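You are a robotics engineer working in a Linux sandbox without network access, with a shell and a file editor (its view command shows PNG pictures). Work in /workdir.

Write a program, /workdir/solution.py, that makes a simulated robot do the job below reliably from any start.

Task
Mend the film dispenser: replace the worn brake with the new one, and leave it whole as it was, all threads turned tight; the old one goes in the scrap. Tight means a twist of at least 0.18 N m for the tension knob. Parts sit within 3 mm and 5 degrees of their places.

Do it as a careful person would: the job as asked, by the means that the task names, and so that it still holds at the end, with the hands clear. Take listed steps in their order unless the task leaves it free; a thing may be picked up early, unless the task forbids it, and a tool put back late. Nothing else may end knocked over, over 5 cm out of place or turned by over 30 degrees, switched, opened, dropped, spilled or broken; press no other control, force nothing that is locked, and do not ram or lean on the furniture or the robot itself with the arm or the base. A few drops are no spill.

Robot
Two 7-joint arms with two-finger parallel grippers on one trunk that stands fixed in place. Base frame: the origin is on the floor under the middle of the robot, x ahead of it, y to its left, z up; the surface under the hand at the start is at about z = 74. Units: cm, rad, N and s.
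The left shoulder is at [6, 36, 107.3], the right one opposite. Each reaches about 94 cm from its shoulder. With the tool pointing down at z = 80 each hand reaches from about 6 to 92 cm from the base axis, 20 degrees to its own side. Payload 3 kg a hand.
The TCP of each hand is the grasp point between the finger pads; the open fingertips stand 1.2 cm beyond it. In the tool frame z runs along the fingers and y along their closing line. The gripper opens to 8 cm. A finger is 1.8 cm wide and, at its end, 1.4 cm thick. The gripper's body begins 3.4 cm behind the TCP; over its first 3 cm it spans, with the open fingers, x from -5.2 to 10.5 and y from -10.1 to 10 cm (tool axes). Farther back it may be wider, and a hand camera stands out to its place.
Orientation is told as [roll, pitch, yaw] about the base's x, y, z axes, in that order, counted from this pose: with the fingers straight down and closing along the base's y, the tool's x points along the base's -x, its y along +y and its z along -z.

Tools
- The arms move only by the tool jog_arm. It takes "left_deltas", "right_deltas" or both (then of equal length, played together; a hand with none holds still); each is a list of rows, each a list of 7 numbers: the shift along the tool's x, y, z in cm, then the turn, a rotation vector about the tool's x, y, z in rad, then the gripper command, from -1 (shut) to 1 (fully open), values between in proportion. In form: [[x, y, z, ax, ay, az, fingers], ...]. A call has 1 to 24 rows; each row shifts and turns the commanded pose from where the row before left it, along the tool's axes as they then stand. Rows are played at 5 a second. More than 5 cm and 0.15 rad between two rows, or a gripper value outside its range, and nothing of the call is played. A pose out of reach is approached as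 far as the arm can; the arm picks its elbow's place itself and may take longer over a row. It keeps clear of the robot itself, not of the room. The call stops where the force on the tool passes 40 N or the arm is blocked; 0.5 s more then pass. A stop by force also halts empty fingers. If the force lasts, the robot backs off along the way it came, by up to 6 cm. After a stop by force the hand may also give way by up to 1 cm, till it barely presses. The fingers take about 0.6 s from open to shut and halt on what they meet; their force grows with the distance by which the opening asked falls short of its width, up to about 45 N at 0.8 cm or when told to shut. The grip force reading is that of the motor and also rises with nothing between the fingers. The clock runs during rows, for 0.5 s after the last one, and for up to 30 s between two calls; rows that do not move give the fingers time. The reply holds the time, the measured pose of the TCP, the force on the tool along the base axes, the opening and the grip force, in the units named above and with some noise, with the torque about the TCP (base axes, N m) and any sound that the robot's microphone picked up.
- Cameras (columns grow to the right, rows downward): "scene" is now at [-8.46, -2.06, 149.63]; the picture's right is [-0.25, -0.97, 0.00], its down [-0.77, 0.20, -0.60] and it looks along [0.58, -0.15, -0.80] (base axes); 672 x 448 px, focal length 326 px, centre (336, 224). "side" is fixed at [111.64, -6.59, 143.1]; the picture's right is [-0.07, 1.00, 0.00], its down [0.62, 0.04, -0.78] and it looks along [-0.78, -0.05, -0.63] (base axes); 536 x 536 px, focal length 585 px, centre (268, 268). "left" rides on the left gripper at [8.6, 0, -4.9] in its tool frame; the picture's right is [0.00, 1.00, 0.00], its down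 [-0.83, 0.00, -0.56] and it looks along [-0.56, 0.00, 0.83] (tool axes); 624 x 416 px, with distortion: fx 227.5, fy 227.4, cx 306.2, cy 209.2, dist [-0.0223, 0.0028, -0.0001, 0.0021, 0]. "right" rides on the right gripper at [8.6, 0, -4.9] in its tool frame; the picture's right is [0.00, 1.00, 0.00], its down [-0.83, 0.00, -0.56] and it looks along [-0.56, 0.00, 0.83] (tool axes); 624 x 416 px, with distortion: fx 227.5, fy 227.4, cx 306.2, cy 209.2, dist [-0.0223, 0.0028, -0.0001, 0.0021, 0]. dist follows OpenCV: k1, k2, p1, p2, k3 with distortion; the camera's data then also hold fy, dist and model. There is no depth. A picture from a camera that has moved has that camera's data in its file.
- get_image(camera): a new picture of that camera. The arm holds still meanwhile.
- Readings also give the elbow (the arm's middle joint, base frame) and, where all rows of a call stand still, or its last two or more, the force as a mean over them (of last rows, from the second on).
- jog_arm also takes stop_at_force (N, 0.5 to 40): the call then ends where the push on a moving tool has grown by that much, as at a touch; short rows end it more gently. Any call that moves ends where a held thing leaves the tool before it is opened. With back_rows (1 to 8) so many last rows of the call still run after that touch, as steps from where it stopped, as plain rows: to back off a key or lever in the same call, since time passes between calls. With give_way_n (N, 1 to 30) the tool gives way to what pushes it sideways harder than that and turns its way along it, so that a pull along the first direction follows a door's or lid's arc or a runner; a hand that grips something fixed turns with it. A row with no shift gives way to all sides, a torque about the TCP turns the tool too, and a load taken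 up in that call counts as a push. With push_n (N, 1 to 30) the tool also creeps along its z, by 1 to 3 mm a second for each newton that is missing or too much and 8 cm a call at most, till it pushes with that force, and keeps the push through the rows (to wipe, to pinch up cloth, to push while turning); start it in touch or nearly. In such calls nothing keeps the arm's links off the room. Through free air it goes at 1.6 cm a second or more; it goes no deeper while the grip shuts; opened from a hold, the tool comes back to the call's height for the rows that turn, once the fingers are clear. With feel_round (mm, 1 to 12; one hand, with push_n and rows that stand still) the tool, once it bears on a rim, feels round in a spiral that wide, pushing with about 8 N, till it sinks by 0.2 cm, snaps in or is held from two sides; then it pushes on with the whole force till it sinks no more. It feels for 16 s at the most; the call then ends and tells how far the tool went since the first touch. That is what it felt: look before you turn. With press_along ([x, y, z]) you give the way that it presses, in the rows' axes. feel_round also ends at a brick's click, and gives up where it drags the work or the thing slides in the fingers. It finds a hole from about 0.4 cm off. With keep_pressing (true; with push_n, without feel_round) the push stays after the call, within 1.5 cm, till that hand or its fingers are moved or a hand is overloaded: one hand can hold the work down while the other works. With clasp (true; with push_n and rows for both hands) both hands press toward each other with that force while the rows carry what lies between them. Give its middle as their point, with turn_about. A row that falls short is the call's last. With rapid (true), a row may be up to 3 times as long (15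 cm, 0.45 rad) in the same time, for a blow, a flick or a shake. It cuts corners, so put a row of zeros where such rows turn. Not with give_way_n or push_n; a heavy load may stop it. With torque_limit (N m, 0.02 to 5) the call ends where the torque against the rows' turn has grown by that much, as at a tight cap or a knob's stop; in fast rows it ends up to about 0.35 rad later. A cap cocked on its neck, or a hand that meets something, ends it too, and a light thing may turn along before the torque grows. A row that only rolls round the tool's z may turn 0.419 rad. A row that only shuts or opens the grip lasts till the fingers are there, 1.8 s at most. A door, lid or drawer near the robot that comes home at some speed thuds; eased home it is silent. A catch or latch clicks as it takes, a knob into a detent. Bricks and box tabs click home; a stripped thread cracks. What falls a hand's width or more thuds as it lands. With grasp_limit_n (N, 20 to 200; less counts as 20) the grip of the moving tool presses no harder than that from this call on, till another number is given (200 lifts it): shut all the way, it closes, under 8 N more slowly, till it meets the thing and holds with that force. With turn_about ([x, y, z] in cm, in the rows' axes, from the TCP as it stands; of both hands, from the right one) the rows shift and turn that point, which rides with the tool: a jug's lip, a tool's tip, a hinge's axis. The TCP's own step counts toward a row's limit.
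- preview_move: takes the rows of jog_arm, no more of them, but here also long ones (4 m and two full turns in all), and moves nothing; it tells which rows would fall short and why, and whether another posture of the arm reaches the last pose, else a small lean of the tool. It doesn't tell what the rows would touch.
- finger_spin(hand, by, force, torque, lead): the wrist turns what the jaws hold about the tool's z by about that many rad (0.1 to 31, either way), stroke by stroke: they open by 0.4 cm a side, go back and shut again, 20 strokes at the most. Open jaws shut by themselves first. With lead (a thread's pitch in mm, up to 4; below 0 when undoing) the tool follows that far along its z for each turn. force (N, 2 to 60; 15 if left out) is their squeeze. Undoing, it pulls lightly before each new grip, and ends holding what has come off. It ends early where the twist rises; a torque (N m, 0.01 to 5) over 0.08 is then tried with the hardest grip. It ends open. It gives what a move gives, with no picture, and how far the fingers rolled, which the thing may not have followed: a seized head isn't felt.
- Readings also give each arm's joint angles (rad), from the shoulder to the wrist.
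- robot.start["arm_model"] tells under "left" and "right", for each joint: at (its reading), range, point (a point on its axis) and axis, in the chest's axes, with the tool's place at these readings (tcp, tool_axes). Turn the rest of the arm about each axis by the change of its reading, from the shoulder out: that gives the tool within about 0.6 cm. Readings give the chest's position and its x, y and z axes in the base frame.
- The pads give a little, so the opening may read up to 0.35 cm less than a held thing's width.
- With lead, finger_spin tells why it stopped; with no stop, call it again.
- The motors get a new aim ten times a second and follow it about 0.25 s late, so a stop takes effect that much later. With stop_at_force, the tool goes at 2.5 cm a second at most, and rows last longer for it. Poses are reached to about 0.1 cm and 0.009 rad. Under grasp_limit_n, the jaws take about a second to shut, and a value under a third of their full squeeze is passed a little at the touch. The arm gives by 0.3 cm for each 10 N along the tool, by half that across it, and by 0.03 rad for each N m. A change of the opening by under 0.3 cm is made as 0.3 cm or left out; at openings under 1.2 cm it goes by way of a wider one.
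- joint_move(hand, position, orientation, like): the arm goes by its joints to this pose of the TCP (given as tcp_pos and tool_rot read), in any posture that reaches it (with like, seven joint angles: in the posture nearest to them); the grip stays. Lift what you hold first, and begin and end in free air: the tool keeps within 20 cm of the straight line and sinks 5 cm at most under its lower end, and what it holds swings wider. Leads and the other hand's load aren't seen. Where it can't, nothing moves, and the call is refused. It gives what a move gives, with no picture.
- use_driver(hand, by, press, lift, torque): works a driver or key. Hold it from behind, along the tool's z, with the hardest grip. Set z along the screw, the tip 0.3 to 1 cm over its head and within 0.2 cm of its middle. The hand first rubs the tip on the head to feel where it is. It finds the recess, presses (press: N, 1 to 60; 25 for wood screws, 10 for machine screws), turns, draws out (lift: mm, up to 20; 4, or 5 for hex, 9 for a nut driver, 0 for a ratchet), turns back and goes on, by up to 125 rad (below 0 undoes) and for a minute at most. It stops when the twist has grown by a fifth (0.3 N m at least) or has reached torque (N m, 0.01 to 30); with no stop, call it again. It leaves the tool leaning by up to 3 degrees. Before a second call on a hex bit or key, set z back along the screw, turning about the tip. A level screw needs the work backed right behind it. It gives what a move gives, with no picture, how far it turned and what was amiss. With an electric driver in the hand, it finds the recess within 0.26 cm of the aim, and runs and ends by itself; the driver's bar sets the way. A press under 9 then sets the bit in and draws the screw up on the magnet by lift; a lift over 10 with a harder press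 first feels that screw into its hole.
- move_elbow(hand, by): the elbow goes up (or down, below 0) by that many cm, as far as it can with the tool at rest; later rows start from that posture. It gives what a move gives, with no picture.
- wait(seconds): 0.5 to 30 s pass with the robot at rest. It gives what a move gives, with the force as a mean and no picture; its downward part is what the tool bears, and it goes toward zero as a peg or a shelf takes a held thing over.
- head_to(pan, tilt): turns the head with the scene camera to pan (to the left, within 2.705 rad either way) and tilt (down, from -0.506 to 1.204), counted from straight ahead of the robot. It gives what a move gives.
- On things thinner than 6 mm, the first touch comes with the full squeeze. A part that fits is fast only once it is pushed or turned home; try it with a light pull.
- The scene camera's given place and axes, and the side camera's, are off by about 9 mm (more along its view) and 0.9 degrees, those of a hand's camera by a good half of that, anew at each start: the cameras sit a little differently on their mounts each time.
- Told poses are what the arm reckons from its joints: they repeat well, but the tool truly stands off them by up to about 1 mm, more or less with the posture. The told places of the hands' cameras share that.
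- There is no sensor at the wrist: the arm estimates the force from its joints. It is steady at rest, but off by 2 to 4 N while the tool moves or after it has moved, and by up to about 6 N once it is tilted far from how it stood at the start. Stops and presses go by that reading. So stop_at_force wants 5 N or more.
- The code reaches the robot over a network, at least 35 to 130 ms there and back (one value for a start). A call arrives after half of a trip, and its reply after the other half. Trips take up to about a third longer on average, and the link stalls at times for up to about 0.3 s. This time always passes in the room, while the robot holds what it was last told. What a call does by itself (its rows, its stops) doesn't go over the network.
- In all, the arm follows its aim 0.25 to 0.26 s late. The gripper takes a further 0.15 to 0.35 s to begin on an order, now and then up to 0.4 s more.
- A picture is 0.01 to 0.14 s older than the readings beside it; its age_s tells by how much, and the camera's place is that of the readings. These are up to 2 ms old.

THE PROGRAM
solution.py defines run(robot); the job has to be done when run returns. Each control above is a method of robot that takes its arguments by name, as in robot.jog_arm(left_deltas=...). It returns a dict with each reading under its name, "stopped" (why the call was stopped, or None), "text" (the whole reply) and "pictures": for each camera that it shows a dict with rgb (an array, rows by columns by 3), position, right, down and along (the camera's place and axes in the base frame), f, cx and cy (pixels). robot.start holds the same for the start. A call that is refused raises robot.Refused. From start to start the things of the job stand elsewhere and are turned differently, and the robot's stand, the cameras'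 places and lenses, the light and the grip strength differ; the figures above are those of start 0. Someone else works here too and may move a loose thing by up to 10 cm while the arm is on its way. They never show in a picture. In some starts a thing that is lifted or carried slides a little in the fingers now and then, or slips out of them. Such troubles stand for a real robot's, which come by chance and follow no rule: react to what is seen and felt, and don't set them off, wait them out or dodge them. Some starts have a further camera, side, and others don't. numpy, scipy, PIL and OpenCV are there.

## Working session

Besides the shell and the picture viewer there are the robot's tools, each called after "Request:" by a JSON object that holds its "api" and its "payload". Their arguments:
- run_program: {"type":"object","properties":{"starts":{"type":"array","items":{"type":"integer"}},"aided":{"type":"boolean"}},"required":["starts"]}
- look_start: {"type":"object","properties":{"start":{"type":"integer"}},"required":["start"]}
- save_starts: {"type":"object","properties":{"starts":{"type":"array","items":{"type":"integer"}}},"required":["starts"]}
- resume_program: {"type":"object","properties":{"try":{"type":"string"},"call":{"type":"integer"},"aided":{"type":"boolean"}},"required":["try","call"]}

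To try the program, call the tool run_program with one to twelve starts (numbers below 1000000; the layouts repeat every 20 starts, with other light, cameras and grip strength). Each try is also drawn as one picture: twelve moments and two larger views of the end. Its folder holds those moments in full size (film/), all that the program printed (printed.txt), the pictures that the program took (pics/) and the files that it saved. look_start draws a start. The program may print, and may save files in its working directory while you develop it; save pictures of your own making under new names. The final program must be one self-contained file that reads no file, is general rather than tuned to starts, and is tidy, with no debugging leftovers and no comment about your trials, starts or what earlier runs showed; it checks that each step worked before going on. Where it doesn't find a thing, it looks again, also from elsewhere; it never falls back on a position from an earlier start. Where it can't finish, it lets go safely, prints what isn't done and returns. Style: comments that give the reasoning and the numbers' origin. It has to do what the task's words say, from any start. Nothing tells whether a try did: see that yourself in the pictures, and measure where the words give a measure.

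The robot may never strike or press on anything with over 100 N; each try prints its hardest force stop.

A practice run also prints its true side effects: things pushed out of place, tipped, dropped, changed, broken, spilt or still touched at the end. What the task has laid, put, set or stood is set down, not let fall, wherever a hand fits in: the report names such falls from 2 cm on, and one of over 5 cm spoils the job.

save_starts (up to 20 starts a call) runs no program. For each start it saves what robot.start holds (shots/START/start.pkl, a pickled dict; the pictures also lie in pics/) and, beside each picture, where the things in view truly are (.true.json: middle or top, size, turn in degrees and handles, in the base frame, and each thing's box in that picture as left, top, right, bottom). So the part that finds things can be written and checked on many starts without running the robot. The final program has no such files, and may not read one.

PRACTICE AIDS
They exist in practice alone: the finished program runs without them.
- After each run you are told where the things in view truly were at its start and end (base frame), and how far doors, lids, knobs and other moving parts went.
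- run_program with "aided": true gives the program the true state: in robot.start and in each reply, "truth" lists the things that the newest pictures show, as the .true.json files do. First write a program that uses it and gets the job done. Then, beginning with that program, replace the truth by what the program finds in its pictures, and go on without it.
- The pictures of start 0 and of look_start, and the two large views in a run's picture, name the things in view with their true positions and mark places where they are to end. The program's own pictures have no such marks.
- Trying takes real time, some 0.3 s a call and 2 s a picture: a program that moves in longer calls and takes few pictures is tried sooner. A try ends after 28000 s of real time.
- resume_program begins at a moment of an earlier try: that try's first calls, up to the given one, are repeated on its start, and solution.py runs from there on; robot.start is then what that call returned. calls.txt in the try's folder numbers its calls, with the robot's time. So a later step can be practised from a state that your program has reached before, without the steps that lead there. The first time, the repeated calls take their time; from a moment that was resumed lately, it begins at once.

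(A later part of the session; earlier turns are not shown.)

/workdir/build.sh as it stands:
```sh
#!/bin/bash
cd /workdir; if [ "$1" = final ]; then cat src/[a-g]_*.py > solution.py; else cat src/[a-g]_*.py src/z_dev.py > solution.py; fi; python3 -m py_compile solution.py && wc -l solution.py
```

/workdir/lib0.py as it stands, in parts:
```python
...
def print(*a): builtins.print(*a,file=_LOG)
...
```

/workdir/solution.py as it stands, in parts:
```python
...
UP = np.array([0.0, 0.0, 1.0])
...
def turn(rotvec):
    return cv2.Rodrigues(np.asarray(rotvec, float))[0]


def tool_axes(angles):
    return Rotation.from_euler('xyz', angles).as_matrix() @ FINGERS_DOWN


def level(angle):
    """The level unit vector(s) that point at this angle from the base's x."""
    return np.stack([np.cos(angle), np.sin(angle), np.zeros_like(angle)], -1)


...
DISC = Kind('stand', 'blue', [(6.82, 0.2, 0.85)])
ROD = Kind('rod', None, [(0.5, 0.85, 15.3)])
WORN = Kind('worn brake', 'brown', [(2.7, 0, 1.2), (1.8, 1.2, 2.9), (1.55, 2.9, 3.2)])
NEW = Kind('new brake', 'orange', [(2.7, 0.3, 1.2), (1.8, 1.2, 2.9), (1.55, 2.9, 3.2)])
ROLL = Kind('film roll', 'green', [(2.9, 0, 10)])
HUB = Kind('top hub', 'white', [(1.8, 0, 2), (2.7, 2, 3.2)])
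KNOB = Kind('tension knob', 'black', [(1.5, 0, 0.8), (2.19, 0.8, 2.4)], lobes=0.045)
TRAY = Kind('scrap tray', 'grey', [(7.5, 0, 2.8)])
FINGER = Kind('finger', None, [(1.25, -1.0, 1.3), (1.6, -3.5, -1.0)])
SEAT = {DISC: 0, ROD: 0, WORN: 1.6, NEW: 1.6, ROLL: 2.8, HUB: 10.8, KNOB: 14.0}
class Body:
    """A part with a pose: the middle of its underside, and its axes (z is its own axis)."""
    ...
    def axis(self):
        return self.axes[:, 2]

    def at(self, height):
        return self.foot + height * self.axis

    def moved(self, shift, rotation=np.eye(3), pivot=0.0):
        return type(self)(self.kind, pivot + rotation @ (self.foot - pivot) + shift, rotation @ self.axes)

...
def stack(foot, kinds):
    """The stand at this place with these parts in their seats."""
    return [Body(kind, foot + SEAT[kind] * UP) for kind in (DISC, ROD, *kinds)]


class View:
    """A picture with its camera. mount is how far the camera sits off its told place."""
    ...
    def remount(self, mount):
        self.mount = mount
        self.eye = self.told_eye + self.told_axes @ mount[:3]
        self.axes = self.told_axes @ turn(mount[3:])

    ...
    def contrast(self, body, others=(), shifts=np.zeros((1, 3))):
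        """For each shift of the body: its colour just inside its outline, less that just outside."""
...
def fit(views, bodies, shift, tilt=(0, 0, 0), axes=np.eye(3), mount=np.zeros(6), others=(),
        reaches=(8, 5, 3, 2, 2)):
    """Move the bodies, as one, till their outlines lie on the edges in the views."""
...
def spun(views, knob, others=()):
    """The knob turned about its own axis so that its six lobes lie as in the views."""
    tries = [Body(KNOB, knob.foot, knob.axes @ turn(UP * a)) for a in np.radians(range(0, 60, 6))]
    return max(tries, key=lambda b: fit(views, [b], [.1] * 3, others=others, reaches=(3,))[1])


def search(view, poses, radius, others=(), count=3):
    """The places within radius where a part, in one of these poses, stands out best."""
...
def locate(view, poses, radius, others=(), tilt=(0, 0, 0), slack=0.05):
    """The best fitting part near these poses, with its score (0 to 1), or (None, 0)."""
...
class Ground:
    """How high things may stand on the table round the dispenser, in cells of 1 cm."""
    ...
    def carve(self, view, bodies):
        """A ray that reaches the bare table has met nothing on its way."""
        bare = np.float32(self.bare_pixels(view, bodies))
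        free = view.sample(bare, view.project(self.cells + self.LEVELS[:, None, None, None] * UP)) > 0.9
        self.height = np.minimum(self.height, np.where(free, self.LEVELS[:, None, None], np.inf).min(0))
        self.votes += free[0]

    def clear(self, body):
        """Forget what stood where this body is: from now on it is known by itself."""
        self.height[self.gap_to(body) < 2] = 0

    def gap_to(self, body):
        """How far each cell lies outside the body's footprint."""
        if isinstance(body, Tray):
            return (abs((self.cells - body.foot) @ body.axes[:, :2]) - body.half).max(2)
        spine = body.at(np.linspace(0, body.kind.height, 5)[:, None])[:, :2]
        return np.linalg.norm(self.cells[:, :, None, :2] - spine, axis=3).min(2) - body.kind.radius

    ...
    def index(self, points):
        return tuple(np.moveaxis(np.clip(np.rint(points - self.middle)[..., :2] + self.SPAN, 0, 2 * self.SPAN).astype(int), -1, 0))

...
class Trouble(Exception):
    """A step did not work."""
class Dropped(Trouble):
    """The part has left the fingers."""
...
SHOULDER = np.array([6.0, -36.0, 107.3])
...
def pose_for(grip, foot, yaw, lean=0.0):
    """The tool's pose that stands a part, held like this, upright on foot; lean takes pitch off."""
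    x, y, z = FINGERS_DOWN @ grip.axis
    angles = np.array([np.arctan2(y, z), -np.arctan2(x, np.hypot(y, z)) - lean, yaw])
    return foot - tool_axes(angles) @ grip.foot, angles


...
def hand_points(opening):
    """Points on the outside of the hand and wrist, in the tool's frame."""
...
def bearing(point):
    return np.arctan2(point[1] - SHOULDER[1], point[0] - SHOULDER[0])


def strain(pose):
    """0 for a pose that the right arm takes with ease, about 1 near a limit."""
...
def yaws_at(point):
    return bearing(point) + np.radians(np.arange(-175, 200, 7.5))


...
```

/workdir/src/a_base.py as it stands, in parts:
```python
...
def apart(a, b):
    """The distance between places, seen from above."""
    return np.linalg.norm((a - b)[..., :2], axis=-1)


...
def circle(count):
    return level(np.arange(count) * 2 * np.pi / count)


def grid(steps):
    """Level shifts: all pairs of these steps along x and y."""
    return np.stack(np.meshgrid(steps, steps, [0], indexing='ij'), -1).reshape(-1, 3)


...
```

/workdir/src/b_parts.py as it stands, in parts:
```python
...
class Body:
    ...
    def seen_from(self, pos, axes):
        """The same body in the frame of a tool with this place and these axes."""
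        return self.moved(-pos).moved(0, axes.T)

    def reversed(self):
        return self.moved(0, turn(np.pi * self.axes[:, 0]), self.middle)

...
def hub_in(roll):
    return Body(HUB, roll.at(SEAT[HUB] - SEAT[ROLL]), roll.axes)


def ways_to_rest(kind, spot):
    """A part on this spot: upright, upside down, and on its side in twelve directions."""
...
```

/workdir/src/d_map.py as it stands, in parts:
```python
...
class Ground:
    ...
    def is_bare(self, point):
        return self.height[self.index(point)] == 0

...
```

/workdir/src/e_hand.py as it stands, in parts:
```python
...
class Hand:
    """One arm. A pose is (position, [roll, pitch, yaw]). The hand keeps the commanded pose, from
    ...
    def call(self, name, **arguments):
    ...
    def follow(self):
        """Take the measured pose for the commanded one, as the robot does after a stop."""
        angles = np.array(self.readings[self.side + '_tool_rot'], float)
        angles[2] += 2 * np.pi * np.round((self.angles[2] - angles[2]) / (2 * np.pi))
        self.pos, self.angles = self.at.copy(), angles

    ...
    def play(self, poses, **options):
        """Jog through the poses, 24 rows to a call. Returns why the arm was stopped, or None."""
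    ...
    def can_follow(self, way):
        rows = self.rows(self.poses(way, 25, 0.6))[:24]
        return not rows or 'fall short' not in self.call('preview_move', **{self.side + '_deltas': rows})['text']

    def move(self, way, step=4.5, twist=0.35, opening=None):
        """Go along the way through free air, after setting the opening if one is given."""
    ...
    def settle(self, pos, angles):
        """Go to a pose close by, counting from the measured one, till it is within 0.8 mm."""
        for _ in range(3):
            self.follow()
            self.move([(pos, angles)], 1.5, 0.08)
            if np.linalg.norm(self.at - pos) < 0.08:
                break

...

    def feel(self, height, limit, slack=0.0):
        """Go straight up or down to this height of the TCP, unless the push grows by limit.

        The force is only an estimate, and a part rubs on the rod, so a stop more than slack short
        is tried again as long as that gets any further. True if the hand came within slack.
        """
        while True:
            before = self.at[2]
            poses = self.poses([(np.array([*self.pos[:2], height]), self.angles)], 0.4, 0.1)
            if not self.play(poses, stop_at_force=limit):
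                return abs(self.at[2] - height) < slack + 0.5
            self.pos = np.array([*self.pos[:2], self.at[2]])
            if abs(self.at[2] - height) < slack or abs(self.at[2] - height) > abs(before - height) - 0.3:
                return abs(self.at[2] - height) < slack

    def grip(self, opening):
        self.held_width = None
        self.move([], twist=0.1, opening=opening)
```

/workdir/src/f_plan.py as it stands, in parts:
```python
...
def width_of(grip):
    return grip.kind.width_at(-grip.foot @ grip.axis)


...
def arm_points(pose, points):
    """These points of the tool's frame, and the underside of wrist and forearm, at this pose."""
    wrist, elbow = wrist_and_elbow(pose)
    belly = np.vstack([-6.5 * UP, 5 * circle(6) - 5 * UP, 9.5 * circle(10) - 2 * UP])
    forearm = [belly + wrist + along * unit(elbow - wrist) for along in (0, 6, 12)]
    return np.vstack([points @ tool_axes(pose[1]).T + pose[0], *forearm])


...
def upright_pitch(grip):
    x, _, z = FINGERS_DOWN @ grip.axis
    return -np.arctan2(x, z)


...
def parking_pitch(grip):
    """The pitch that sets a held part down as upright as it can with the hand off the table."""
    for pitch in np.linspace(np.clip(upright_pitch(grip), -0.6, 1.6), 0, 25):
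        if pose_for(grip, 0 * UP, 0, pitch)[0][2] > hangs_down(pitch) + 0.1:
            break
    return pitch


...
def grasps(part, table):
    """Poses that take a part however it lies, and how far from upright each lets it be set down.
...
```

```bash
cd /workdir && python3 - <<'E'
s=open('src/e_hand.py').read()
a=s.index("    def feel("); b=s.index("    def grip(")
s=s[:a]+'''    def feel(self, height, limit, slack):
        """Go straight up or down to this height of the TCP, unless the push grows by limit.
        True if the hand came within slack of it; from just before there it goes at half speed.

        The force is only an estimate, and a part rubs on the rod, so after an early stop the hand
        tries again as long as that gets it any further.
        """
        while True:
            left = abs(height - self.at[2])
            end = np.array([*self.pos[:2], height])
            slow = end + np.clip(self.pos - end, -slack - 0.7, slack + 0.7)
            poses = self.poses([(slow, self.angles)], 0.5, 0.1)
            poses += [(pos, self.angles) for pos in np.linspace(slow, end, int(4 * abs(slow - end)[2]) + 2)[1:]]
            if not self.play(poses, stop_at_force=limit):
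                return abs(height - self.at[2]) < slack + 0.3
            self.pos = np.array([*end[:2], self.at[2]])
            if not slack < abs(height - self.at[2]) < left - 0.3:
                return abs(height - self.at[2]) <= slack

'''+s[b:]
open('src/e_hand.py','w').write(s)
E
cat > src/g_job.py <<'E'


# ---------------------------------------------------------------- keeping track of things

class Bench:
    """What is where, and how the right hand gets about to see it."""

    def __init__(self, robot):
        self.robot = robot
        self.hand = Hand(robot, 'right')
        self.mount = np.zeros(6)
        self.ground = self.stand = None
        self.on_rod = [WORN, ROLL, HUB, KNOB]
        self.loose = {}             # the bodies on the table, by kind
        self.strays = {}            # the kinds to be looked for, each with the place to begin at
        self.held = None            # the body in the fingers, in the tool's frame
        self.hub_in_roll = True

    def with_hub(self, body):
        return [body, hub_in(body)] if body.kind is ROLL and self.hub_in_roll else [body]

    def bodies(self, but=()):
        loose = [b for kind, body in self.loose.items() if kind not in but for b in self.with_hub(body)]
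        return [b for b in stack(self.stand, self.on_rod) if b.kind not in but] + loose

    def carried(self):
        return self.with_hub(self.held.moved(self.hand.at, self.hand.axes)) if self.held else []

    def body_of(self, kind):
        return Body(kind, self.stand + SEAT[kind] * UP) if kind in self.on_rod else self.loose[kind]

    def stands(self, body):
        """Whether the body is upright on the table itself."""
        return body.axis[2] > 0.98 and abs(body.foot[2] - self.stand[2]) < 0.35

    def support(self, point):
        """The spot under this point: on the table, the stand's dome or the tray's floor."""
        height = np.interp(apart(point, self.stand), [WORN.radius, DISC.radius], [SEAT[WORN], DISC.height], right=0)
        if TRAY in self.loose and self.loose[TRAY].gap_to(point) < 0:
            height = TRAY_FLOOR
        return np.array([*point[:2], self.stand[2] + height])

    # ---- getting about

    def costs(self, poses, opening, but=()):
        """What speaks against each pose. Under 0.5 it is comfortable; a touch alone makes about 1."""
        points = hand_points(opening)
        clash = self.ground.clash(self.bodies(but), np.array([arm_points(pose, points) for pose in poses]))
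        return clash / 3 + np.array([strain(pose) for pose in poses]) ** 2

    def options(self, grip, spot, opening, but=(), pitch=None):
        """The poses all round that rest a part, held like this, on the spot, and their costs.
        Each takes on some of its neighbours' cost, so the middle of a gap wins over its edge."""
        poses = [pose_for(grip, spot, yaw, pitch) for yaw in yaws_at(spot)]
        costs = self.costs(poses, opening, but)
        return poses, np.convolve(np.pad(np.minimum(costs, 5), 1, 'edge'), [0.15, 0, 0.15], 'valid') + costs

    def route(self, goal, plumb):
        """Up, across and down to the goal, 1.5 cm over all that is between. With plumb the fingers
        point down on the way across, which keeps the wrist from turning over."""
        hand, points = self.hand, hand_points(8)
        if self.held:
            rim = self.held.kind.radius * np.vstack([circle(8), [0, 0, 0]]) @ self.held.axes.T
            points = np.vstack([points, rim + self.held.foot, rim + self.held.at(self.held.kind.height)])
        top = max(hand.pos[2], goal[0][2])
        while True:
            way = [(np.array([*pos[:2], top]), angles) for pos, angles in ((hand.pos, hand.angles), goal)]
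            if plumb:
                way[1:1] = [(pos, UP * np.clip(angles[2], bearing(pos) - 1.7, bearing(pos) + 3.3)) for pos, angles in way]
            swept = np.array([arm_points(p, points) for p in hand.poses(way, 1.5, 0.1) if p[0][2] > top - 0.01])
            if top > self.stand[2] + 31 or not self.ground.clash(self.bodies(), swept - 1.0 * UP).any():
                return [*way, goal]
            top += 2

    def travel(self, poses, costs, rise, back=0.0):
        """Go to hover over the cheapest of the poses that the arm can take, and return that pose.
        The pose is tried with a margin, for it will be corrected once the hand has had a look."""
        hand = self.hand
        costs = costs + 0.06 * np.array([abs(angles[2] - hand.angles[2]) for _, angles in poses])
        for k in np.argsort(costs)[:12]:
            pos, angles = poses[k]
            margin = [(pos - 0.5 * UP + off * level(bearing(pos)), angles + 0.1 * off * UP) for off in (-1, 1)]
            for plumb in (False, True):
                way = self.route((pos + rise * UP + back * level(angles[2]), angles), plumb)
                if hand.can_follow(way + margin):
                    hand.move(way, *((3.0, 0.2) if self.held else ()))
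                    return poses[k]
        raise Trouble('the arm finds no way to a place')

    # ---- looking

    def look(self):
        hand = self.hand
        picture = hand.call('get_image', camera='right')['pictures']['right']
        fingers = [Body(FINGER, hand.at + side * (hand.width / 2 + 0.8) * hand.axes[:, 1], hand.axes) for side in (-1, 1)]
        view = View(picture, self.mount, fingers)
        if self.ground:
            self.ground.carve(view, self.bodies() + self.carried())
        return view

    def look_at(self, spot, twists, height=14):
        """Slanting views of a spot, one for each twist (the yaw, counted from the spot's bearing).
        With the hand 8 cm back, the camera sees it from about 40 degrees."""
        views = []
        for twist in sorted(twists, key=lambda twist: abs(bearing(spot) + twist - self.hand.angles[2])):
            poses = [(spot - back * level(yaw) + (height + more) * UP, yaw * UP)
                     for yaw in yaws_at(spot)[::2] for back, more in ((8, 0), (8, 7), (0, 0), (16, 14))]
            wish = [abs(angles[2] - bearing(spot) - twist) + 0.05 * abs(apart(pos, spot) - 8) + 0.02 * pos[2]
                    for pos, angles in poses]
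            self.travel(poses, self.costs(poses, 8) + wish, 0)
            views.append(self.look())
        return views

    def find_stand(self):
        """The stand in the head's picture: a blue disc with the green roll on it. If it isn't
        seen, the arm gets out of the way and the head looks elsewhere."""
        for pan in (None, 0, -0.5, 0.5):
            if pan is not None:
                self.hand.move([(np.array([35, -55, TABLE + 38]), -0.5 * UP)])
                self.hand.call('head_to', pan=pan, tilt=0.85)
            view = View(self.hand.call('get_image', camera='scene')['pictures']['scene'])
            disc, score = locate(view, [Body(DISC, [55, -5, TABLE])], 45)
            if score > 0.45:
                bodies = stack(disc.foot, [KNOB, HUB, ROLL])
                if view.contrast(bodies[-1], bodies[:-1])[0] > 0.35:
                    return view, disc.foot
        raise Trouble('the dispenser was not found')

    def survey(self):
        """Look at the dispenser from all round: that calibrates the hand's camera, places the
        stand to a millimetre, and maps the table."""
        hand, left = self.hand, Hand(self.robot, 'left')
        left.move([(np.array([28, 62, TABLE + 40]), left.angles)])      # out of sight and reach
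        overview, rough = self.find_stand()
        ahead, views = bearing(rough), []
        slant = -2.1 if apart(rough, SHOULDER) > 62 else -1.5           # keeps the wrist in reach
        for out, aside, height, pitch, twist in (
                (-6, -6, 32, 0, 0), (-7, 0, 31, 0, 2.8), (0, 0, 22, 0, 2.8), (0, 0, 22, 0, 1.2),
                (-3, 4, 30, 0, -1.4), (0, 0, 25, 0.8, slant), (0, 0, 23, 0, -0.4)):
            pos = rough + out * level(ahead) + aside * level(ahead + np.pi / 2) + height * UP
            way = [(pos, np.array([0, pitch, ahead + twist]))]
            if hand.can_follow(way):
                hand.move(way)
                views.append(self.look())
        self.calibrate(views, rough)
        overview.remount(np.r_[(self.stand - rough) @ overview.told_axes, 0, 0, 0])
        self.ground = Ground(self.stand)
        for view in (overview, *views):
            self.ground.carve(view, self.bodies())
        self.ground.clear(Body(DISC, self.stand))
        for kind, poses in ((NEW, [Body(NEW, self.stand)]), (TRAY, ways_to_rest(TRAY, self.stand))):
            sightings = [locate(view, poses, 33, self.bodies()) for view in (overview, *views[::4])]
            body, score = max(sightings, key=lambda s: s[1])
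            if score > 0.45:
                self.loose[kind] = body
                self.ground.clear(body)
            else:
                self.strays[kind] = self.stand

    def calibrate(self, views, rough):
        """The dispenser is its own target: one place for it and one mount must fit all views."""
        if len(views) < 4:
            raise Trouble('the dispenser is out of reach')
        shift, mount = (1, 1, 0.3), [0.6] * 3 + [0.01] * 3      # the told errors: 6 mm, half a degree
        discs = [locate(view, [Body(DISC, rough)], 6, slack=1)[0] for view in views]
        middle = np.median([rough] + [disc.foot for disc in discs if disc], 0)
        bodies = stack(np.array([*middle[:2], rough[2]]), [ROLL, HUB, KNOB])
        (disc,), _ = fit(views, bodies[:1], shift, mount=mount, others=bodies[1:], reaches=(20, 12, 8))
        bodies, _ = fit(views, stack(disc.foot, [ROLL, HUB, KNOB]), shift, mount=mount, reaches=(8, 5))
        bodies[-1] = spun(views, bodies[-1], bodies[:-1])
        bodies, quality = fit(views, bodies, shift, mount=mount)
        if quality < 0.55:
            raise Trouble('the dispenser could not be measured')
        self.mount, self.stand = views[0].mount, bodies[0].foot

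    def measure_stand(self, view):
        """Place the stand anew; True if it has stayed within 1.5 cm. The knob is left out of the
        fit, since its height and its lobes change."""
        kinds = [kind for kind in self.on_rod if kind is not KNOB]
        disc, score = locate(view, [Body(DISC, self.stand)], 12, self.bodies(but=(DISC,)) + self.carried())
        if score < 0.3:
            raise Trouble('the stand was lost from sight')
        before, self.stand = self.stand, np.array([*disc.foot[:2], self.stand[2]])
        others = self.bodies(but=(DISC, ROD, *kinds)) + self.carried()
        bodies, _ = fit([view], stack(self.stand, kinds), (0.5, 0.5, 0.05), others=others)
        self.stand = np.array([*bodies[0].foot[:2], self.stand[2]])
        return apart(self.stand, before) < 1.5

    def measure_loose(self, kind, view):
        """Place a loose part anew, up to 12 cm from where it was; True if within 1.5 cm."""
        last = self.loose[kind]
        others = self.bodies(but=(kind, TRAY)) + self.carried() + self.with_hub(last)[1:]
        body, score = locate(view, ways_to_rest(TRAY, last.foot) if kind is TRAY else [last], 12, others)
        if score < 0.3:
            self.lose(kind, last.middle)
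            raise Trouble('the %s is not where it was' % kind.name)
        if len(self.with_hub(body)) > 1:    # the glossy roll's own outline is faint
            body = fit([view], self.with_hub(body), (0.3, 0.3, 0.05), others=others[:-1], reaches=(4, 2, 2))[0][0]
        body.foot[2] = last.foot[2]
        self.loose[kind] = body
        return apart(body.foot, last.foot) < 1.5

    def measure_held(self, view):
        """Place the part between the fingers anew; False if it has turned in them.

        The pads let it slide along x and z and turn about y only. On a short part a tilt under
        7 degrees is within the fit's error, so there the axis is kept as it was taken.
        """
        shift, tilt, axes = (0.4, 0.02, 0.4), (0, 0.1, 0), self.hand.axes
        taken = self.carried()
        bodies, _ = fit([view], taken, shift, tilt, axes, reaches=(14, 8, 5, 3))
        straight = bodies[0].axis @ taken[0].axis > np.cos(0.12)
        if straight and self.held.kind is not ROLL:
            bodies, tilt = [taken[0].moved(bodies[0].middle - taken[0].middle)], (0, 0, 0)
        if self.held.kind is KNOB:
            bodies = [spun([view], bodies[0])]
        bodies, _ = fit([view], bodies, shift, tilt, axes, reaches=(4, 3, 2, 2))
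        self.held = bodies[0].seen_from(self.hand.at, axes)
        return straight

    # ---- finding what has gone astray

    def lose(self, kind, near):
        self.loose.pop(kind, None)
        self.strays[kind] = np.array([*near[:2], self.stand[2]])

    def inspect(self, kind, spot):
        """How a part lies within 2.5 cm of this spot, from three sides: body, score and views."""
        spot = self.support(spot)
        views = self.look_at(spot, (-1.0, 0.8, 2.6))
        others, shifts = self.bodies(but=(TRAY,)), grid(np.arange(-2.5, 2.6, 0.5))
        guesses = []
        for pose in ways_to_rest(kind, spot):
            scores = sum(view.contrast(pose, others, shifts) for view in views)
            guesses.append((pose.moved(shifts[scores.argmax()]), scores.max()))
        results = []
        for guess, _ in guesses[:2] + sorted(guesses[2:], key=lambda g: -g[1])[:4]:
            body, score = refine(views, guess, [0.5] * 3, [0.15 * (kind is not TRAY)] * 2 + [0.15], others)
            # Ways of lying that look alike differ in height, so one that floats counts less.
            floating = body.lowest - self.support(body.middle)[2]
            results.append((body, score * (0.6 + 0.4 * np.exp(-(floating / 0.4) ** 2)), views))
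        return max(results, key=lambda r: r[1])

    def candidates(self, kind, near):
        """Spots where the part may be: that place itself, then what shows of its colour from high
        above it, and from four more places. What lies where the table was bare comes first."""
        yield near
        ahead = level(bearing(near))
        for centre in (near, *(near + 22 * turn(UP * angle) @ ahead for angle in (-1.6, 1.6, 3.1, 0))):
            centre = centre + level(bearing(centre)) * (np.clip(apart(centre, SHOULDER), 42, 70) - apart(centre, SHOULDER))
            found = [f for view in self.look_at(centre, (-0.8, 2.4), 28)
                     for f in search(view, ways_to_rest(kind, centre), 36, self.bodies(but=(TRAY,)), 4)]
            tried = []
            for body, _ in sorted(found, key=lambda f: -f[1] - 0.4 * self.ground.is_bare(f[0].middle)):
                if len(tried) < 3 and apart(body.middle, SHOULDER) < 88 and all(apart(body.middle, t) > 3 for t in tried):
                    tried.append(body.middle)
                    yield body.middle

    def has_fallen_home(self, kind):
        """Whether a part that was let go over the rod has slid down it."""
        view, = self.look_at(self.stand + 8 * UP, [np.clip(self.hand.angles[2] - bearing(self.stand), -1, 2.6)])
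        self.measure_stand(view)
        seat = Body(kind, self.stand + (SEAT[kind] + THREAD * (kind is KNOB)) * UP)
        body, score = refine([view], seat, (0.3, 0.3, 0.05), (0, 0, 0), self.bodies() + self.with_hub(seat)[1:])
        return score > 0.3 and apart(body.foot, self.stand) < 0.5

    def recover(self, kind):
        """Find a stray part, and note how it lies."""
        near = self.strays[kind]
        if kind is not TRAY and apart(near, self.stand) < 3 and self.has_fallen_home(kind):
            self.on_rod += [b.kind for b in self.with_hub(Body(kind, near))]
            self.hub_in_roll |= kind is HUB
            del self.strays[kind]
            return
        for spot in self.candidates(kind, near):
            body, score, views = self.inspect(kind, spot)
            if score > 0.35:
                break
        else:
            raise Trouble('the %s is nowhere to be seen' % kind.name)
        del self.strays[kind]
        if kind is ROLL:
            body = self.sort_out_hub(body, views)
        if self.stands(body):
            body = type(body)(kind, [*body.foot[:2], self.stand[2]], turn(UP * np.arctan2(*body.axes[1::-1, 0])))
        self.loose[kind] = body
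        self.ground.clear(body)

    def sort_out_hub(self, roll, views):
        """The roll with its top at the end that holds the hub; if none does, the hub has strayed."""
        ends = sorted([roll, roll.reversed()], key=lambda end: -end.axis[2])[:1 if abs(roll.axis[2]) > 0.5 else 2]
        if not self.hub_in_roll:
            return ends[0]
        scores = [refine(views, hub_in(end), [0.2] * 3, (0, 0, 0), [end, *self.bodies()])[1] for end in ends]
        if max(scores) < 0.2:
            self.hub_in_roll = False
            self.lose(HUB, roll.middle)
        return ends[np.argmax(scores)]


# ---------------------------------------------------------------- the job

class Job(Bench):
    TIGHT = 0.3     # N m: the 0.18 asked for, and a margin for the arm's estimate of torques

    def __init__(self, robot):
        super().__init__(robot)
        self.well_held = False      # the part is held upright and by its own grip, fit for the rod
        self.undone = 0.0           # how far the knob was turned to get it off, rad
        self.threaded = self.tight = self.checked = False

    def scrapped(self):
        return WORN in self.loose and TRAY in self.loose and self.loose[TRAY].gap_to(self.loose[WORN].middle) < -1.5

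    def wanted(self):
        """The part that goes onto the rod next, once the worn brake is off it."""
        missing = [kind for kind in (NEW, ROLL, HUB, KNOB) if kind not in self.on_rod]
        return missing[0] if missing and WORN not in self.on_rod else None

    # ---- taking

    def approach(self, kind):
        """Put the open fingers round a part, after a last look at it from just above, in case it
        was moved meanwhile. Returns whether that is the part's own grip."""
        hand, on_rod = self.hand, kind in self.on_rod
        but = (DISC, ROD, *self.on_rod) if on_rod else (kind,)
        for _ in range(4):
            part = self.body_of(kind)
            poses, costs = self.options(GRIP[kind], part.foot, width_of(GRIP[kind]) + 2.5, but)
            own_grip = on_rod or (self.stands(part) and costs.min() < 2)
            if not own_grip:
                poses, tilts = grasps(part, self.stand[2])
                costs = self.costs(poses, 2 * kind.radius + 2, but) + 2 * np.maximum(tilts - 0.2, 0)
                costs += [0.3 * abs(angles[1]) for _, angles in poses]
            # The camera needs some distance, and the fingers pass 3 cm over the rod's tip.
            rise = max(6.0, self.stand[2] + ROD.height + 3.2 - poses[0][0][2]) if on_rod else 6.0
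            hand.opening = 8.0
            pos, angles = self.travel(poses, costs, rise)
            if self.measure_stand(self.look()) if on_rod else self.measure_loose(kind, self.look()):
                break
        else:
            raise Trouble('the %s does not stay in its place' % kind.name)
        found = self.body_of(kind)
        grip = part.seen_from(pos, tool_axes(angles))
        if abs(found.axis[2]) < 0.9:    # lying, it may have rolled round a little
            angles = angles + np.cross(part.axis, found.axis)[2] / (1 - found.axis[2] ** 2) * UP
        pos = found.foot - tool_axes(angles) @ grip.foot
        hand.opening = min(8.0, width_of(grip) + 2.5)
        hand.settle(pos + (rise - 1) * UP, angles)
        if not hand.feel(pos[2], 8, 0.5):
            raise Trouble('the hand met something on its way to the %s' % kind.name)
        return own_grip

    def take(self, kind):
        hand = self.hand
        self.well_held = self.approach(kind)
        grip = self.body_of(kind).seen_from(hand.at, hand.axes)
        grip.foot[1] -= grip.middle[1]      # the fingers centre it
        hand.grip(0)
        # The opening reads up to 3.5 mm short. A part taken as it lies may be caught at any step.
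        least, most = (width_of(grip),) * 2 if self.well_held else (2.9, 2 * kind.radius)
        if not least - 0.55 < hand.width < most + 0.35:
            if kind in self.loose:
                self.lose(kind, hand.at)
            raise Trouble('the fingers missed the %s' % kind.name)
        if kind is KNOB and kind in self.on_rod:
            self.unscrew()
        if kind in self.on_rod:
            del self.on_rod[self.on_rod.index(kind):]
        self.loose.pop(kind, None)
        self.held, hand.held_width = grip, hand.width
        self.lift()

    def lift(self):
        """Raise the hand and what it holds straight up: by 3 cm, or well over the rod's tip."""
        hand = self.hand
        lowest = min([hand.at[2] - 1.5] + [body.lowest for body in self.carried()])
        by = self.stand[2] + ROD.height + 1.5 - lowest if apart(hand.at, self.stand) < 2 else 3
        if by > 0 and not hand.feel(hand.at[2] + by, 15, 0.3):
            raise Trouble('the hand does not come free')

    # ---- putting down

    def release(self, by):
        """Open the fingers by this much and leave upward, to where the camera sees the part."""
        hand = self.hand
        hand.grip(min(8.0, hand.width + by))
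        self.held = None
        hand.rise(max(8.0, self.stand[2] + ROD.height + 3.2 - hand.pos[2]) if apart(hand.at, self.stand) < 2 else 8.0)

    def tray_options(self, grip, but=()):
        """From the side, the gripper's body would meet the tray's rim; at a pitch of 0.8 it stays
        over it, and the brake drops flat from a slant of 19 degrees. The fingers open along the tray."""
        tray = self.loose[TRAY]
        pitch = np.clip(parking_pitch(grip), -0.3, 0.8)
        poses, costs = self.options(grip, tray.foot + TRAY_FLOOR * UP, width_of(grip) + 1, (TRAY, *but), pitch)
        return poses, costs + [0.3 * (level(angles[2]) @ tray.axes[:, 1]) ** 2 for _, angles in poses]

    def later_grips(self):
        """The slanting poses still to come, which need much room round them."""
        later, stand = [], (DISC, ROD, *self.on_rod)
        if NEW not in self.on_rod:
            later.append(self.options(GRIP[NEW], self.stand + SEAT[NEW] * UP, 6, stand))
        if NEW in self.loose:
            later.append(self.options(GRIP[NEW], self.loose[NEW].foot, 6, (NEW, *self.on_rod[1:])))
        if TRAY in self.loose and not self.scrapped():
            later.append(self.tray_options(GRIP[WORN], self.on_rod[1:]))
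        return later

    def free_spots(self, kind):
        """Spots to stand a part on, best first: roomy, near, and out of the way of later grips."""
        room, spots = self.ground.room(self.bodies())[::2, ::2], self.ground.cells[::2, ::2]
        away = apart(spots, self.stand)
        good = (room > kind.radius + 1.5) & (away > 12) & (away < 35)
        spots, cost = spots[good], (0.03 * away + 0.05 * np.maximum(0, kind.radius + 6 - room) ** 2)[good]
        cost += [strain((spot, bearing(spot) * UP)) ** 2 for spot in spots]
        for poses, costs in self.later_grips():
            points = np.array([arm_points(pose, hand_points(7)) for pose in poses])
            low = points[..., 2] < self.stand[2] + kind.height + 2.5
            for k, spot in enumerate(spots):
                blocked = (low & (apart(points, spot) < kind.radius + 2.5)).any(1)
                cost[k] += np.sort(np.minimum(costs + 5 * blocked, 5))[:3].mean()
        return spots[np.argsort(cost)]

    def park(self):
        """Set the held part on a free spot of the table, as upright as its grip allows."""
        hand, kind = self.hand, self.held.kind
        pitch, choices = parking_pitch(self.held), []
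        for spot in self.free_spots(kind)[:40]:
            poses, costs = self.options(self.held, spot, hand.width + 3, pitch=pitch)
            retake = self.options(GRIP[kind], spot, width_of(GRIP[kind]) + 2.5)[1].min()
            choices.append((max(costs.min(), retake), spot, poses, costs))
            if choices[-1][0] < 0.5:
                break
        if not choices:
            raise Trouble('there is no free spot for the %s' % kind.name)
        _, spot, poses, costs = min(choices, key=lambda choice: choice[0])
        pos, _ = self.travel(poses, costs, 5.0)
        if not hand.feel(pos[2] - 1.2, 6, 2.6):     # it may have slid 1.4 cm down in the fingers
            self.ground.height[apart(self.ground.cells, spot) < 5] = 4
            raise Trouble('something is in the way of the %s' % kind.name)
        self.release(2)
        if self.well_held:
            self.loose[kind] = Body(kind, spot)
            self.measure_loose(kind, self.look())
        else:
            self.lose(kind, spot)       # it is to be seen how it has come to rest

    def scrap(self):
        """Set the worn brake down on the floor of the tray, and see that it stays there."""
        hand = self.hand
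        for _ in range(3):      # from 8 cm back, the brake does not hide the tray
            yaw = self.travel(*self.tray_options(self.held), 10.0, back=8.0)[1][2]
            if self.measure_loose(TRAY, self.look()):
                break
        poses, costs = self.tray_options(self.held)
        pos, _ = self.travel(poses, costs + [abs(angles[2] - yaw) for _, angles in poses], 5.0)
        if not hand.feel(pos[2] - 1.2, 6, 2.6):
            raise Trouble('the worn brake does not meet the floor of the tray')
        self.release(1.1)       # no wider, or the fingers shift the light tray
        hand.grip(8)
        self.loose[WORN] = Body(WORN, self.support(self.loose[TRAY].foot))
        self.measure_loose(WORN, self.look())

    def seat(self):
        """Lower the held part over the rod, as far as it goes by itself.

        The bores are 2 mm wider than the rod, and chamfered. If one misses all the same, the hand
        measures again, and then tries 2 mm to each side.
        """
        hand, kind = self.hand, self.held.kind
        rest = (SEAT[kind] + THREAD * (kind is KNOB)) * UP
        rise = ROD.height + 1.5 - rest[2]
        for miss, aside in enumerate([0 * UP, 0 * UP, *0.2 * circle(4)[[0, 2, 1, 3]]]):
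            poses, costs = self.options(self.held, self.stand + rest, width_of(self.held) + 2.5, (DISC, ROD, *self.on_rod))
            if kind is KNOB:    # wound up, the wrist can begin with a long stroke
                costs -= [0.3 * (angles[2] - bearing(pos)) for pos, angles in poses]
            yaw = self.travel(poses, costs, rise + 0.5, back=8.0 * (kind is NEW))[1][2]
            view = self.look()
            if not self.measure_held(view):
                break
            if not self.measure_stand(view):
                continue
            pos, angles = pose_for(self.held, self.stand + rest + turn(yaw * UP) @ aside, yaw)
            hand.settle(pos + (rise - 0.3) * UP, angles)
            # A knob on the rod's tip is only 4 mm too high; any other part that sticks is 2 cm or more.
            if hand.feel(pos[2] - 0.3, 7, 0.6 + 0.1 * miss if kind is KNOB else 1.3):
                self.on_rod += [body.kind for body in self.carried()]
                if kind is not KNOB or self.screw_on():
                    self.hub_in_roll |= kind is HUB
                    self.release(2.5)
                    return
            self.lift()
        self.well_held = False
        raise Trouble('the %s does not go onto the rod' % kind.name)

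    # ---- the thread

    def stroke(self, twist, opening):
        """Turn the wrist to this twist, with shut fingers following the thread's lead."""
        hand = self.hand
        by = bearing(self.stand) + twist - hand.angles[2]
        lead = LEAD * by / (2 * np.pi) * (opening == 0)
        hand.move([(hand.pos + lead * UP, hand.angles + by * UP)], 1.0, 0.39, opening)
        return abs(by)

    def knob_is_free(self):
        """A light pull: 3.5 mm on the commanded pose make some 10 N, less than the stand weighs."""
        before = self.hand.at[2]
        self.hand.rise(0.35)
        if self.hand.at[2] - before > 0.25:
            return True
        self.hand.rise(-0.35)
        return False

    def unscrew(self):
        """Turn the gripped knob off in strokes of 5 rad, the wrist's range less a margin."""
        hand = self.hand
        self.threaded = self.tight = False
        if hand.angles[2] > bearing(self.stand) + 2.6:
            self.stroke(0, 5.8)
        # Only friction holds the stand, so the hand presses it down while the knob breaks loose.
        hand.grip(0)
        hand.rise(-0.4)
        hand.move([(hand.pos, hand.angles + 0.6 * UP)], 1.0, 0.12)
        hand.rise(0.4)
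        self.undone += 0.6
        for _ in range(14):
            self.undone += self.stroke(3.3, 0)
            if self.knob_is_free():
                return
            self.stroke(-1.7, 5.8)
        raise Trouble('the knob does not come off its thread')

    def screw(self, angle):
        """Turn the knob on by this angle; the fingers end shut on it."""
        while angle > 0.01:
            twist = self.hand.angles[2] - bearing(self.stand)
            if twist < -1.6:
                self.stroke(twist := 3.3, 5.8)
            angle -= self.stroke(max(-1.7, twist - angle), 0)

    def screw_on(self):
        """Run the knob down to about a turn from its seat. False if its thread has not caught,
        which a light press lets it do within a turn."""
        hand, grip = self.hand, self.held
        self.held = hand.held_width = None
        hand.rise(-0.12)
        self.screw(10)
        if self.knob_is_free():
            self.on_rod.remove(KNOB)
            self.held, hand.held_width = grip, hand.width
            return False
        self.threaded = True
        self.screw(min(self.undone, 2 * np.pi * THREAD / LEAD) - 8 - 10)
        return True

    def holding_twist(self):
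        """Turn the knob on by 5 degrees and return the twist that it then holds against the hand.
        The arm's estimate is off after any move, so the same move is first made with open fingers."""
        hand = self.hand
        readings = []
        for opening in (5.8, 0):
            hand.grip(opening)
            hand.move([(hand.pos, hand.angles - 0.09 * UP)], 1.0, 0.03)
            hand.call('wait', seconds=0.5)
            readings.append(hand.twist)
        return readings[1] - readings[0]

    def tighten(self):
        """Turn the knob till the twist rises, then measure it at rest."""
        hand = self.hand
        self.approach(KNOB)
        self.stroke(2.0, 5.8)
        reply = hand.call('finger_spin', hand='right', by=14, force=40, torque=self.TIGHT, lead=10 * LEAD)
        hand.follow()
        if 'twist' in str(reply['stopped']):
            self.tight = any(self.holding_twist() > self.TIGHT for _ in range(6))
        self.release(2.5)

    def check(self):
        """Look at the finished dispenser. The knob is only in its seat if all under it are in theirs."""
        views = self.look_at(self.stand + 8 * UP, (-0.6, 2.2))
        self.measure_stand(views[-1])
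        knob, score = refine(views, self.body_of(KNOB), [0.3] * 3, (0, 0, 0), self.bodies(but=(KNOB,)))
        if score < 0.3 or knob.foot[2] > self.stand[2] + SEAT[KNOB] + 0.3:
            self.threaded = False
            raise Trouble('the knob is not down in its seat')
        self.measure_loose(WORN, *self.look_at(self.loose[TRAY].foot, [0]))
        self.checked = self.scrapped()

    # ---- the order of things

    def advance(self):
        """Do the one step that the state of things calls for."""
        tumbled = [kind for kind, body in self.loose.items() if kind not in (TRAY, WORN) and not self.stands(body)]
        if self.strays:
            self.recover(next(iter(self.strays)))
        elif self.held and self.held.kind is WORN:
            self.scrap()
        elif self.held and self.held.kind is self.wanted() and self.well_held:
            self.seat()
        elif self.held:
            self.park()
        elif tumbled:
            self.take(tumbled[0])
        elif KNOB in self.on_rod and not self.threaded:
            self.take(KNOB)
        elif WORN in self.on_rod and ROLL in self.on_rod:
            self.take(ROLL)
        elif not self.scrapped():
            self.take(WORN)
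        elif self.wanted():
            self.take(self.wanted())
        elif not self.tight:
            self.tighten()
        else:
            self.check()

    def back_off(self, trouble):
        """After a step that failed: note a fallen part, and get the hand clear."""
        hand = self.hand
        if isinstance(trouble, Dropped):
            self.lose(self.held.kind, hand.at)
            self.held = None
        if not self.held:
            hand.grip(min(8.0, hand.width + 2.5) if hand.width > 2 else 6)
        self.lift()
        if isinstance(trouble, Dropped):
            hand.call('wait', seconds=4)    # a round part rolls for a while

    def mend(self):
        """The job takes 14 steps if nothing goes wrong; a fall adds up to about 10."""
        self.survey()
        trouble, setbacks = None, 0
        for _ in range(70):
            try:
                if trouble:
                    self.back_off(trouble)
                    trouble = None
                self.advance()
            except Trouble as setback:
                print('Setback:', setback)
                trouble, setbacks = setback, setbacks + 1
            if self.checked or setbacks > 10:
                return

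    def let_go(self):
        """Leave things safe: what is held is stood on the table, and the hand goes up."""
        try:
            if self.held:
                self.lift()
                self.park()
        except Trouble as trouble:
            print('Setback:', trouble)
        if not self.held:
            self.hand.grip(8)
        self.hand.rise(max(0.0, TABLE + 28 - self.hand.pos[2]))

    def left_to_do(self):
        left = [] if self.scrapped() else ['the worn brake is not in the scrap']
        left += ['the %s is not on the rod' % kind.name for kind in (NEW, ROLL, HUB, KNOB) if kind not in self.on_rod]
        left += [] if self.tight else ['the knob has not been tightened']
        return left or ['the result could not be checked'] * (not self.checked)


def run(robot):
    job = Job(robot)
    for step in (job.mend, job.let_go):
        try:
            step()
        except Trouble as trouble:
            print('Giving up:', trouble)
    left = job.left_to_do()
    print('Not done: ' + '; '.join(left) + '.' if left else 'The dispenser is mended.')
E
cat > src/z_dev.py <<'E'

# ======== development hooks ========
import pickle, traceback, time, builtins, zlib
_LOG = open('log.txt', 'w', buffering=1)
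def log(*a): builtins.print(*a, file=_LOG)
_NAMES = {DISC:'film dispenser stand',WORN:'worn brake',NEW:'new brake',ROLL:'narrow film roll',HUB:'top hub',KNOB:'tension knob',TRAY:'scrap tray'}
_T = {}; _S = {'n': 1, 'calls': 0, 'job': None, 'clock': 0, 'step': '', 'inject': None, 'rows': 0}
_f = lambda v, n=2: ' '.join('%.*f' % (n, x) for x in v)
_call = Hand.call
def _c(self, name, **kw):
    job = _S['job']; inj = _S['inject']
    if inj and name == 'jog_arm' and job.held and self.held_width and job.held.kind.name == inj[0] and _S['step'] == inj[1]:
        rows = kw['right_deltas']
        if _S['rows'] + len(rows) > inj[2]:
            k = max(0, inj[2] - _S['rows']); _S['inject'] = None; log('!! injected drop', inj)
            g = min(1, (self.width + .6) / 4 - 1)
            kw['right_deltas'] = (rows[:k] + [r[:6] + [g] for r in rows[k:k + 3]] + [[0] * 6 + [g], [0] * 6 + [-1]])[-24:]
        _S['rows'] += len(rows)
    try: o = _call(self, name, **kw)
    except Dropped: o = None
    _S['calls'] += 1; _S['clock'] = self.readings['clock']; h = self.side; r = self.readings
    for x in r.pop('truth', None) or []: _T[x['name']] = x
    ex = [l for l in r['text'].split('\n') if not l.startswith(('left', 'right_', 'right j', 'clock', 'chest', 'head', 'stops so', 'taken'))]
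    ex = [('STOP-F' if 'changed by as much' in e else e[:260]) for e in ex]
    if name == 'preview_move':
        if 'every row' not in r['text']: log(' ', _S['calls'], 'prev', *[e[:120] for e in ex])
    elif name == 'get_image' and o:
        p = dict(o['pictures'][kw['camera']]); p['png'] = cv2.imencode('.png', p.pop('rgb'))[1]
        tag = [f.name for f in traceback.extract_stack() if f.name not in ('_c', '_w', 'look', 'look_at')][-1]
        st = dict(mount=job.mount, stand=job.stand, on_rod=[k.name for k in job.on_rod], loose={k.name: (b.foot, b.axes) for k, b in job.loose.items()},
                  held=job.held and (job.held.kind.name, job.held.foot, job.held.axes), hub=job.hub_in_roll)
        pickle.dump({'pic': p, 'truth': list(_T.values()), 'last': {k: v for k, v in r.items() if k not in ('pictures', 'truth', 'arm_model')}, 'state': st}, open('p%02d_%s.pkl' % (_S['n'], tag), 'wb'))
        log(' ', _S['calls'], 'pic', _S['n'], tag); _S['n'] += 1
    else:
        rel = ''
        if job and job.held and _NAMES[job.held.kind] in _T:
            x = _T[_NAMES[job.held.kind]]; rel = 'rel ' + _f((np.array(x['centre']) - self.at) @ self.axes, 1) + ' t%d' % x['tilt']
        if _S['step'] == 'tighten' and _T: rel = 'knob %s %s stand %s' % (_T[_NAMES[KNOB]]['yaw'], _T[_NAMES[KNOB]]['centre'][2], _T[_NAMES[DISC]]['yaw'])
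        log(' ', _S['calls'], name[:4], r['clock'], _f(self.at), '|', _f(r[h + '_tool_rot']), 'F', _f(r[h + '_force'], 0), 'Tz', r[h + '_wrist_torque'][2], 'w', self.width, round(r[h + '_grasp_force']), rel, *ex)
    if o is None: raise Dropped('the part slipped out of the fingers')
    return o
Hand.call = _c
def _err(kind, body):
    x = _T.get(_NAMES[kind])
    if not x: return '%s %s tilt %.0f' % (kind.name, _f(body.middle), np.degrees(np.arccos(np.clip(body.axis[2], -1, 1))))
    c = body.at(15.3 / 2 if kind is DISC else kind.height / 2)
    return 'ERR %s %s tilt %.1f/%d' % (kind.name, _f(c - x['centre']), np.degrees(np.arccos(np.clip(body.axis[2], -1, 1))), x['tilt'])
def _wrap(name, after=None):
    fn = getattr(Job, name)
    def _w(self, *a, **k):
        if not after:
            log('>', name, *[getattr(x, 'name', '') for x in a], self.held.kind.name if self.held else '', _S['clock'])
            if name in 'take park scrap seat tighten recover check': _S['step'] = name; _S['rows'] = 0
        try: r = fn(self, *a, **k)
        except Trouble as e:
            if not hasattr(e, 'seen'): e.seen = 1; log('!!', name, repr(e))
            raise
        if after: log('=', name, after(self, r, *a))
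        return r
    setattr(Job, name, _w)
_refine = refine; _R = []
def refine(*a):
    r = _refine(*a); _R.append(r); return r
def _sc(n=2):
    s = ' '.join('%.2f/%d' % (q, np.degrees(np.arccos(np.clip(b.axis[2], -1, 1)))) for b, q in sorted(_R, key=lambda r: -r[1])[:n]); _R.clear(); return s
for _n in 'survey unscrew take park scrap seat screw_on tighten recover back_off let_go'.split(): _wrap(_n)
_wrap('calibrate', lambda j, r, *a: '%d views %s mount %s %s' % (len(a[0]), _err(DISC, Body(DISC, j.stand)), _f(j.mount[:3]), _f(np.degrees(j.mount[3:]))))
_wrap('survey', lambda j, r: _sc(0) + ' '.join(_err(k, b) for k, b in j.loose.items()))
_wrap('measure_stand', lambda j, r, *a: '%s %s %s' % (r, _sc(), _err(DISC, Body(DISC, j.stand))))
_wrap('measure_held', lambda j, r, *a: '%s foot %s axis %s %s' % (r, _f(j.held.foot), _f(j.held.axis), _err(j.held.kind, j.carried()[0])))
_wrap('measure_loose', lambda j, r, k, *a: '%s %s %s' % (r, _sc(), _err(k, j.loose[k])))
_wrap('inspect', lambda j, r, k, spot: 'at %s score %.2f [%s] %s' % (_f(spot, 1), r[1], _sc(6), _err(k, r[0])))
_wrap('has_fallen_home', lambda j, r, k: '%s %s' % (r, _sc()))
_wrap('sort_out_hub', lambda j, r, *a: '%s %s' % (j.hub_in_roll, _sc()))
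_wrap('holding_twist', lambda j, r: '%.2f' % r)
_wrap('check', lambda j, r: _sc()); _wrap('check')
_wrap('travel', lambda j, r, poses, costs, *a, **k: 'cost %.2f (min %.2f) pitch %.2f twist %.2f' % ([c for p, c in zip(poses, costs) if p is r][0], costs.min(), r[1][1], r[1][2] - bearing(r[0])))
_init = Job.__init__
def _i(self, robot): _S['job'] = self; _init(self, robot)
Job.__init__ = _i
_run = run
_INJECT = []
def run(robot):
    if _INJECT:
        _S['inject'] = _INJECT[zlib.crc32(robot.start['pictures']['right']['rgb'].tobytes()) % len(_INJECT)]; log('inject', _S['inject'])
    t = time.process_time()
    try: _run(robot)
    except Exception as e:
        log(traceback.format_exc()); print('EXC', repr(e))
    j = _S['job']
    if j.ground: pickle.dump((j.ground.middle, j.ground.height, j.ground.votes), open('ground.pkl', 'wb'))
    print('end', _S['clock'], 'cpu %.0f' % (time.process_time() - t))
E
cat build.sh; ./build.sh; python3 -c "
import os; os.chdir('/tmp'); exec(open('/workdir/solution.py').read())
for k,g in GRIP.items(): print(k.name, width_of(g), upright_pitch(g), parking_pitch(g), pose_for(g,0*UP,0))
for k in (KNOB,NEW,HUB,ROLL):
  for b in ways_to_rest(k,np.array([50,-10,74.]))[:4]:
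    p,t=grasps(b,74); print(k.name,b.axis.round(2),len(p),t.min().round(2),p[t.argmin()][1].round(2),p[t.argmin()][0].round(2))
"
```

```text
#!/bin/bash
cd /workdir; if [ "$1" = final ]; then cat src/[a-g]_*.py > solution.py; else cat src/[a-g]_*.py src/z_dev.py > solution.py; fi; python3 -m py_compile solution.py && wc -l solution.py
1534 solution.py
tension knob 4.38 -0.0 0.0 (array([0.  , 0.  , 1.75]), array([ 0., -0.,  0.]))
top hub 5.4 -0.0 0.0 (array([0.  , 0.  , 3.35]), array([ 0., -0.,  0.]))
film roll 5.8 -0.0 0.0 (array([0. , 0. , 9.5]), array([ 0., -0.,  0.]))
worn brake 3.6 1.13 1.13 (array([0.7, 0. , 3. ]), array([0.  , 1.13, 0.  ]))
new brake 3.6 1.13 1.13 (array([0.7, 0. , 3. ]), array([0.  , 1.13, 0.  ]))
tension knob [0. 0. 1.] 289 0.0 [ 0.   -0.6  -2.52] [ 50.   -10.    76.66]
tension knob [ 0. -0. -1.] 289 1.54 [ 0.   -0.6   0.62] [ 50.   -10.    76.66]
tension knob [1. 0. 0.] 34 0.0 [ 0.   -0.6   3.14] [ 50.91 -10.    76.66]
tension knob [0.87 0.5  0.  ] 51 0.0 [ 0.   -0.6  -2.62] [50.79 -9.54 76.66]
new brake [0. 0. 1.] 306 0.0 [ 0.   -0.6  -2.52] [ 50.   -10.    76.82]
new brake [ 0. -0. -1.] 306 1.44 [ 0.    1.1  -2.52] [ 50.   -10.    76.82]
new brake [ 0.89  0.   -0.45] 32 0.38 [ 0.   -0.5   3.14] [ 51.08 -10.    75.68]
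new brake [ 0.77  0.45 -0.45] 48 0.38 [ 0.   -0.5  -2.62] [50.94 -9.46 75.68]
top hub [0. 0. 1.] 306 0.0 [ 0.   -0.6  -2.52] [ 50.   -10.    76.82]
top hub [ 0. -0. -1.] 306 1.47 [ 0.    1.1  -2.52] [ 50.   -10.    76.82]
top hub [0.89 0.   0.45] 36 0.0 [ 0.   -0.6   3.14] [ 51.08 -10.    76.88]
top hub [0.77 0.45 0.45] 54 0.0 [ 0.   -0.6  -2.62] [50.94 -9.46 76.88]
film roll [0. 0. 1.] 306 0.0 [ 0.   -0.6  -2.52] [ 50.  -10.   82.8]
film roll [ 0. -0. -1.] 306 1.41 [ 0.   -0.6   0.62] [ 50.  -10.   82.8]
film roll [1. 0. 0.] 36 0.0 [ 0.   -0.6   3.14] [ 53.8 -10.   76.9]
film roll [0.87 0.5  0.  ] 54 0.0 [ 0.   -0.6  -2.62] [53.29 -8.1  76.9 ]
```

```bash
cd /workdir && python3 - <<'E'
s=open('src/g_job.py').read()
s=s.replace('''        hand = self.hand
        hand.grip(min(8.0, hand.width + by))
        self.held = None
''','''        hand, self.held = self.hand, None
        hand.grip(min(8.0, hand.width + by))
''')
open('src/g_job.py','w').write(s)
E
./build.sh; cat > summ.py <<'E'
import sys,glob,re
W=int(sys.argv[2]) if len(sys.argv)>2 else 170
for d in sorted(glob.glob(f'runs/{sys.argv[1]}_start*'),key=lambda x:int(x.split('start')[1])):
    L=open(d+'/log.txt').read().split('\n'); print('==',d,open(d+'/printed.txt').read().strip().split('\n')[-2:])
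    step='';rel=None;tw=[]
    for l in L:
        if l.startswith('>'): step=l; rel=None if 'take' in l else rel
        if 'holding_twist' in l: tw.append(l.split()[-1])
        m=re.search(r'rel (\S+) (\S+) (\S+) t(\d+)',l)
        show=l.startswith(('!!','inject','Traceback')) or (l.startswith('=') and ('False' in l or l.split()[1] in('inspect','has_fallen_home','sort_out_hub'))) or 'heard' in l or 'stopped' in l and 'STOP-F' not in l and 'twist at' not in l or 'leant' in l
        c=re.search(r'travel cost (\S+)',l)
        if c and float(c[1])>.8 and 'recover' not in step and 'check' not in step: show=True
        if m:
            r=[float(x) for x in m.groups()[:3]]
            if rel and max(abs(a-b) for a,b in zip(r,rel))>.35 and float(re.search(r' w (\S+) (\d+)',l)[2])>5: show=True; l='SLIDE %s > %s'%(rel,r)+l[:45]
            rel=r
        if show: print('  ',step[2:],'::',re.sub(r'\| .*? w ','w ',l.strip())[:W])
    print('   twists',*tw)
E
```

```text
1533 solution.py
```

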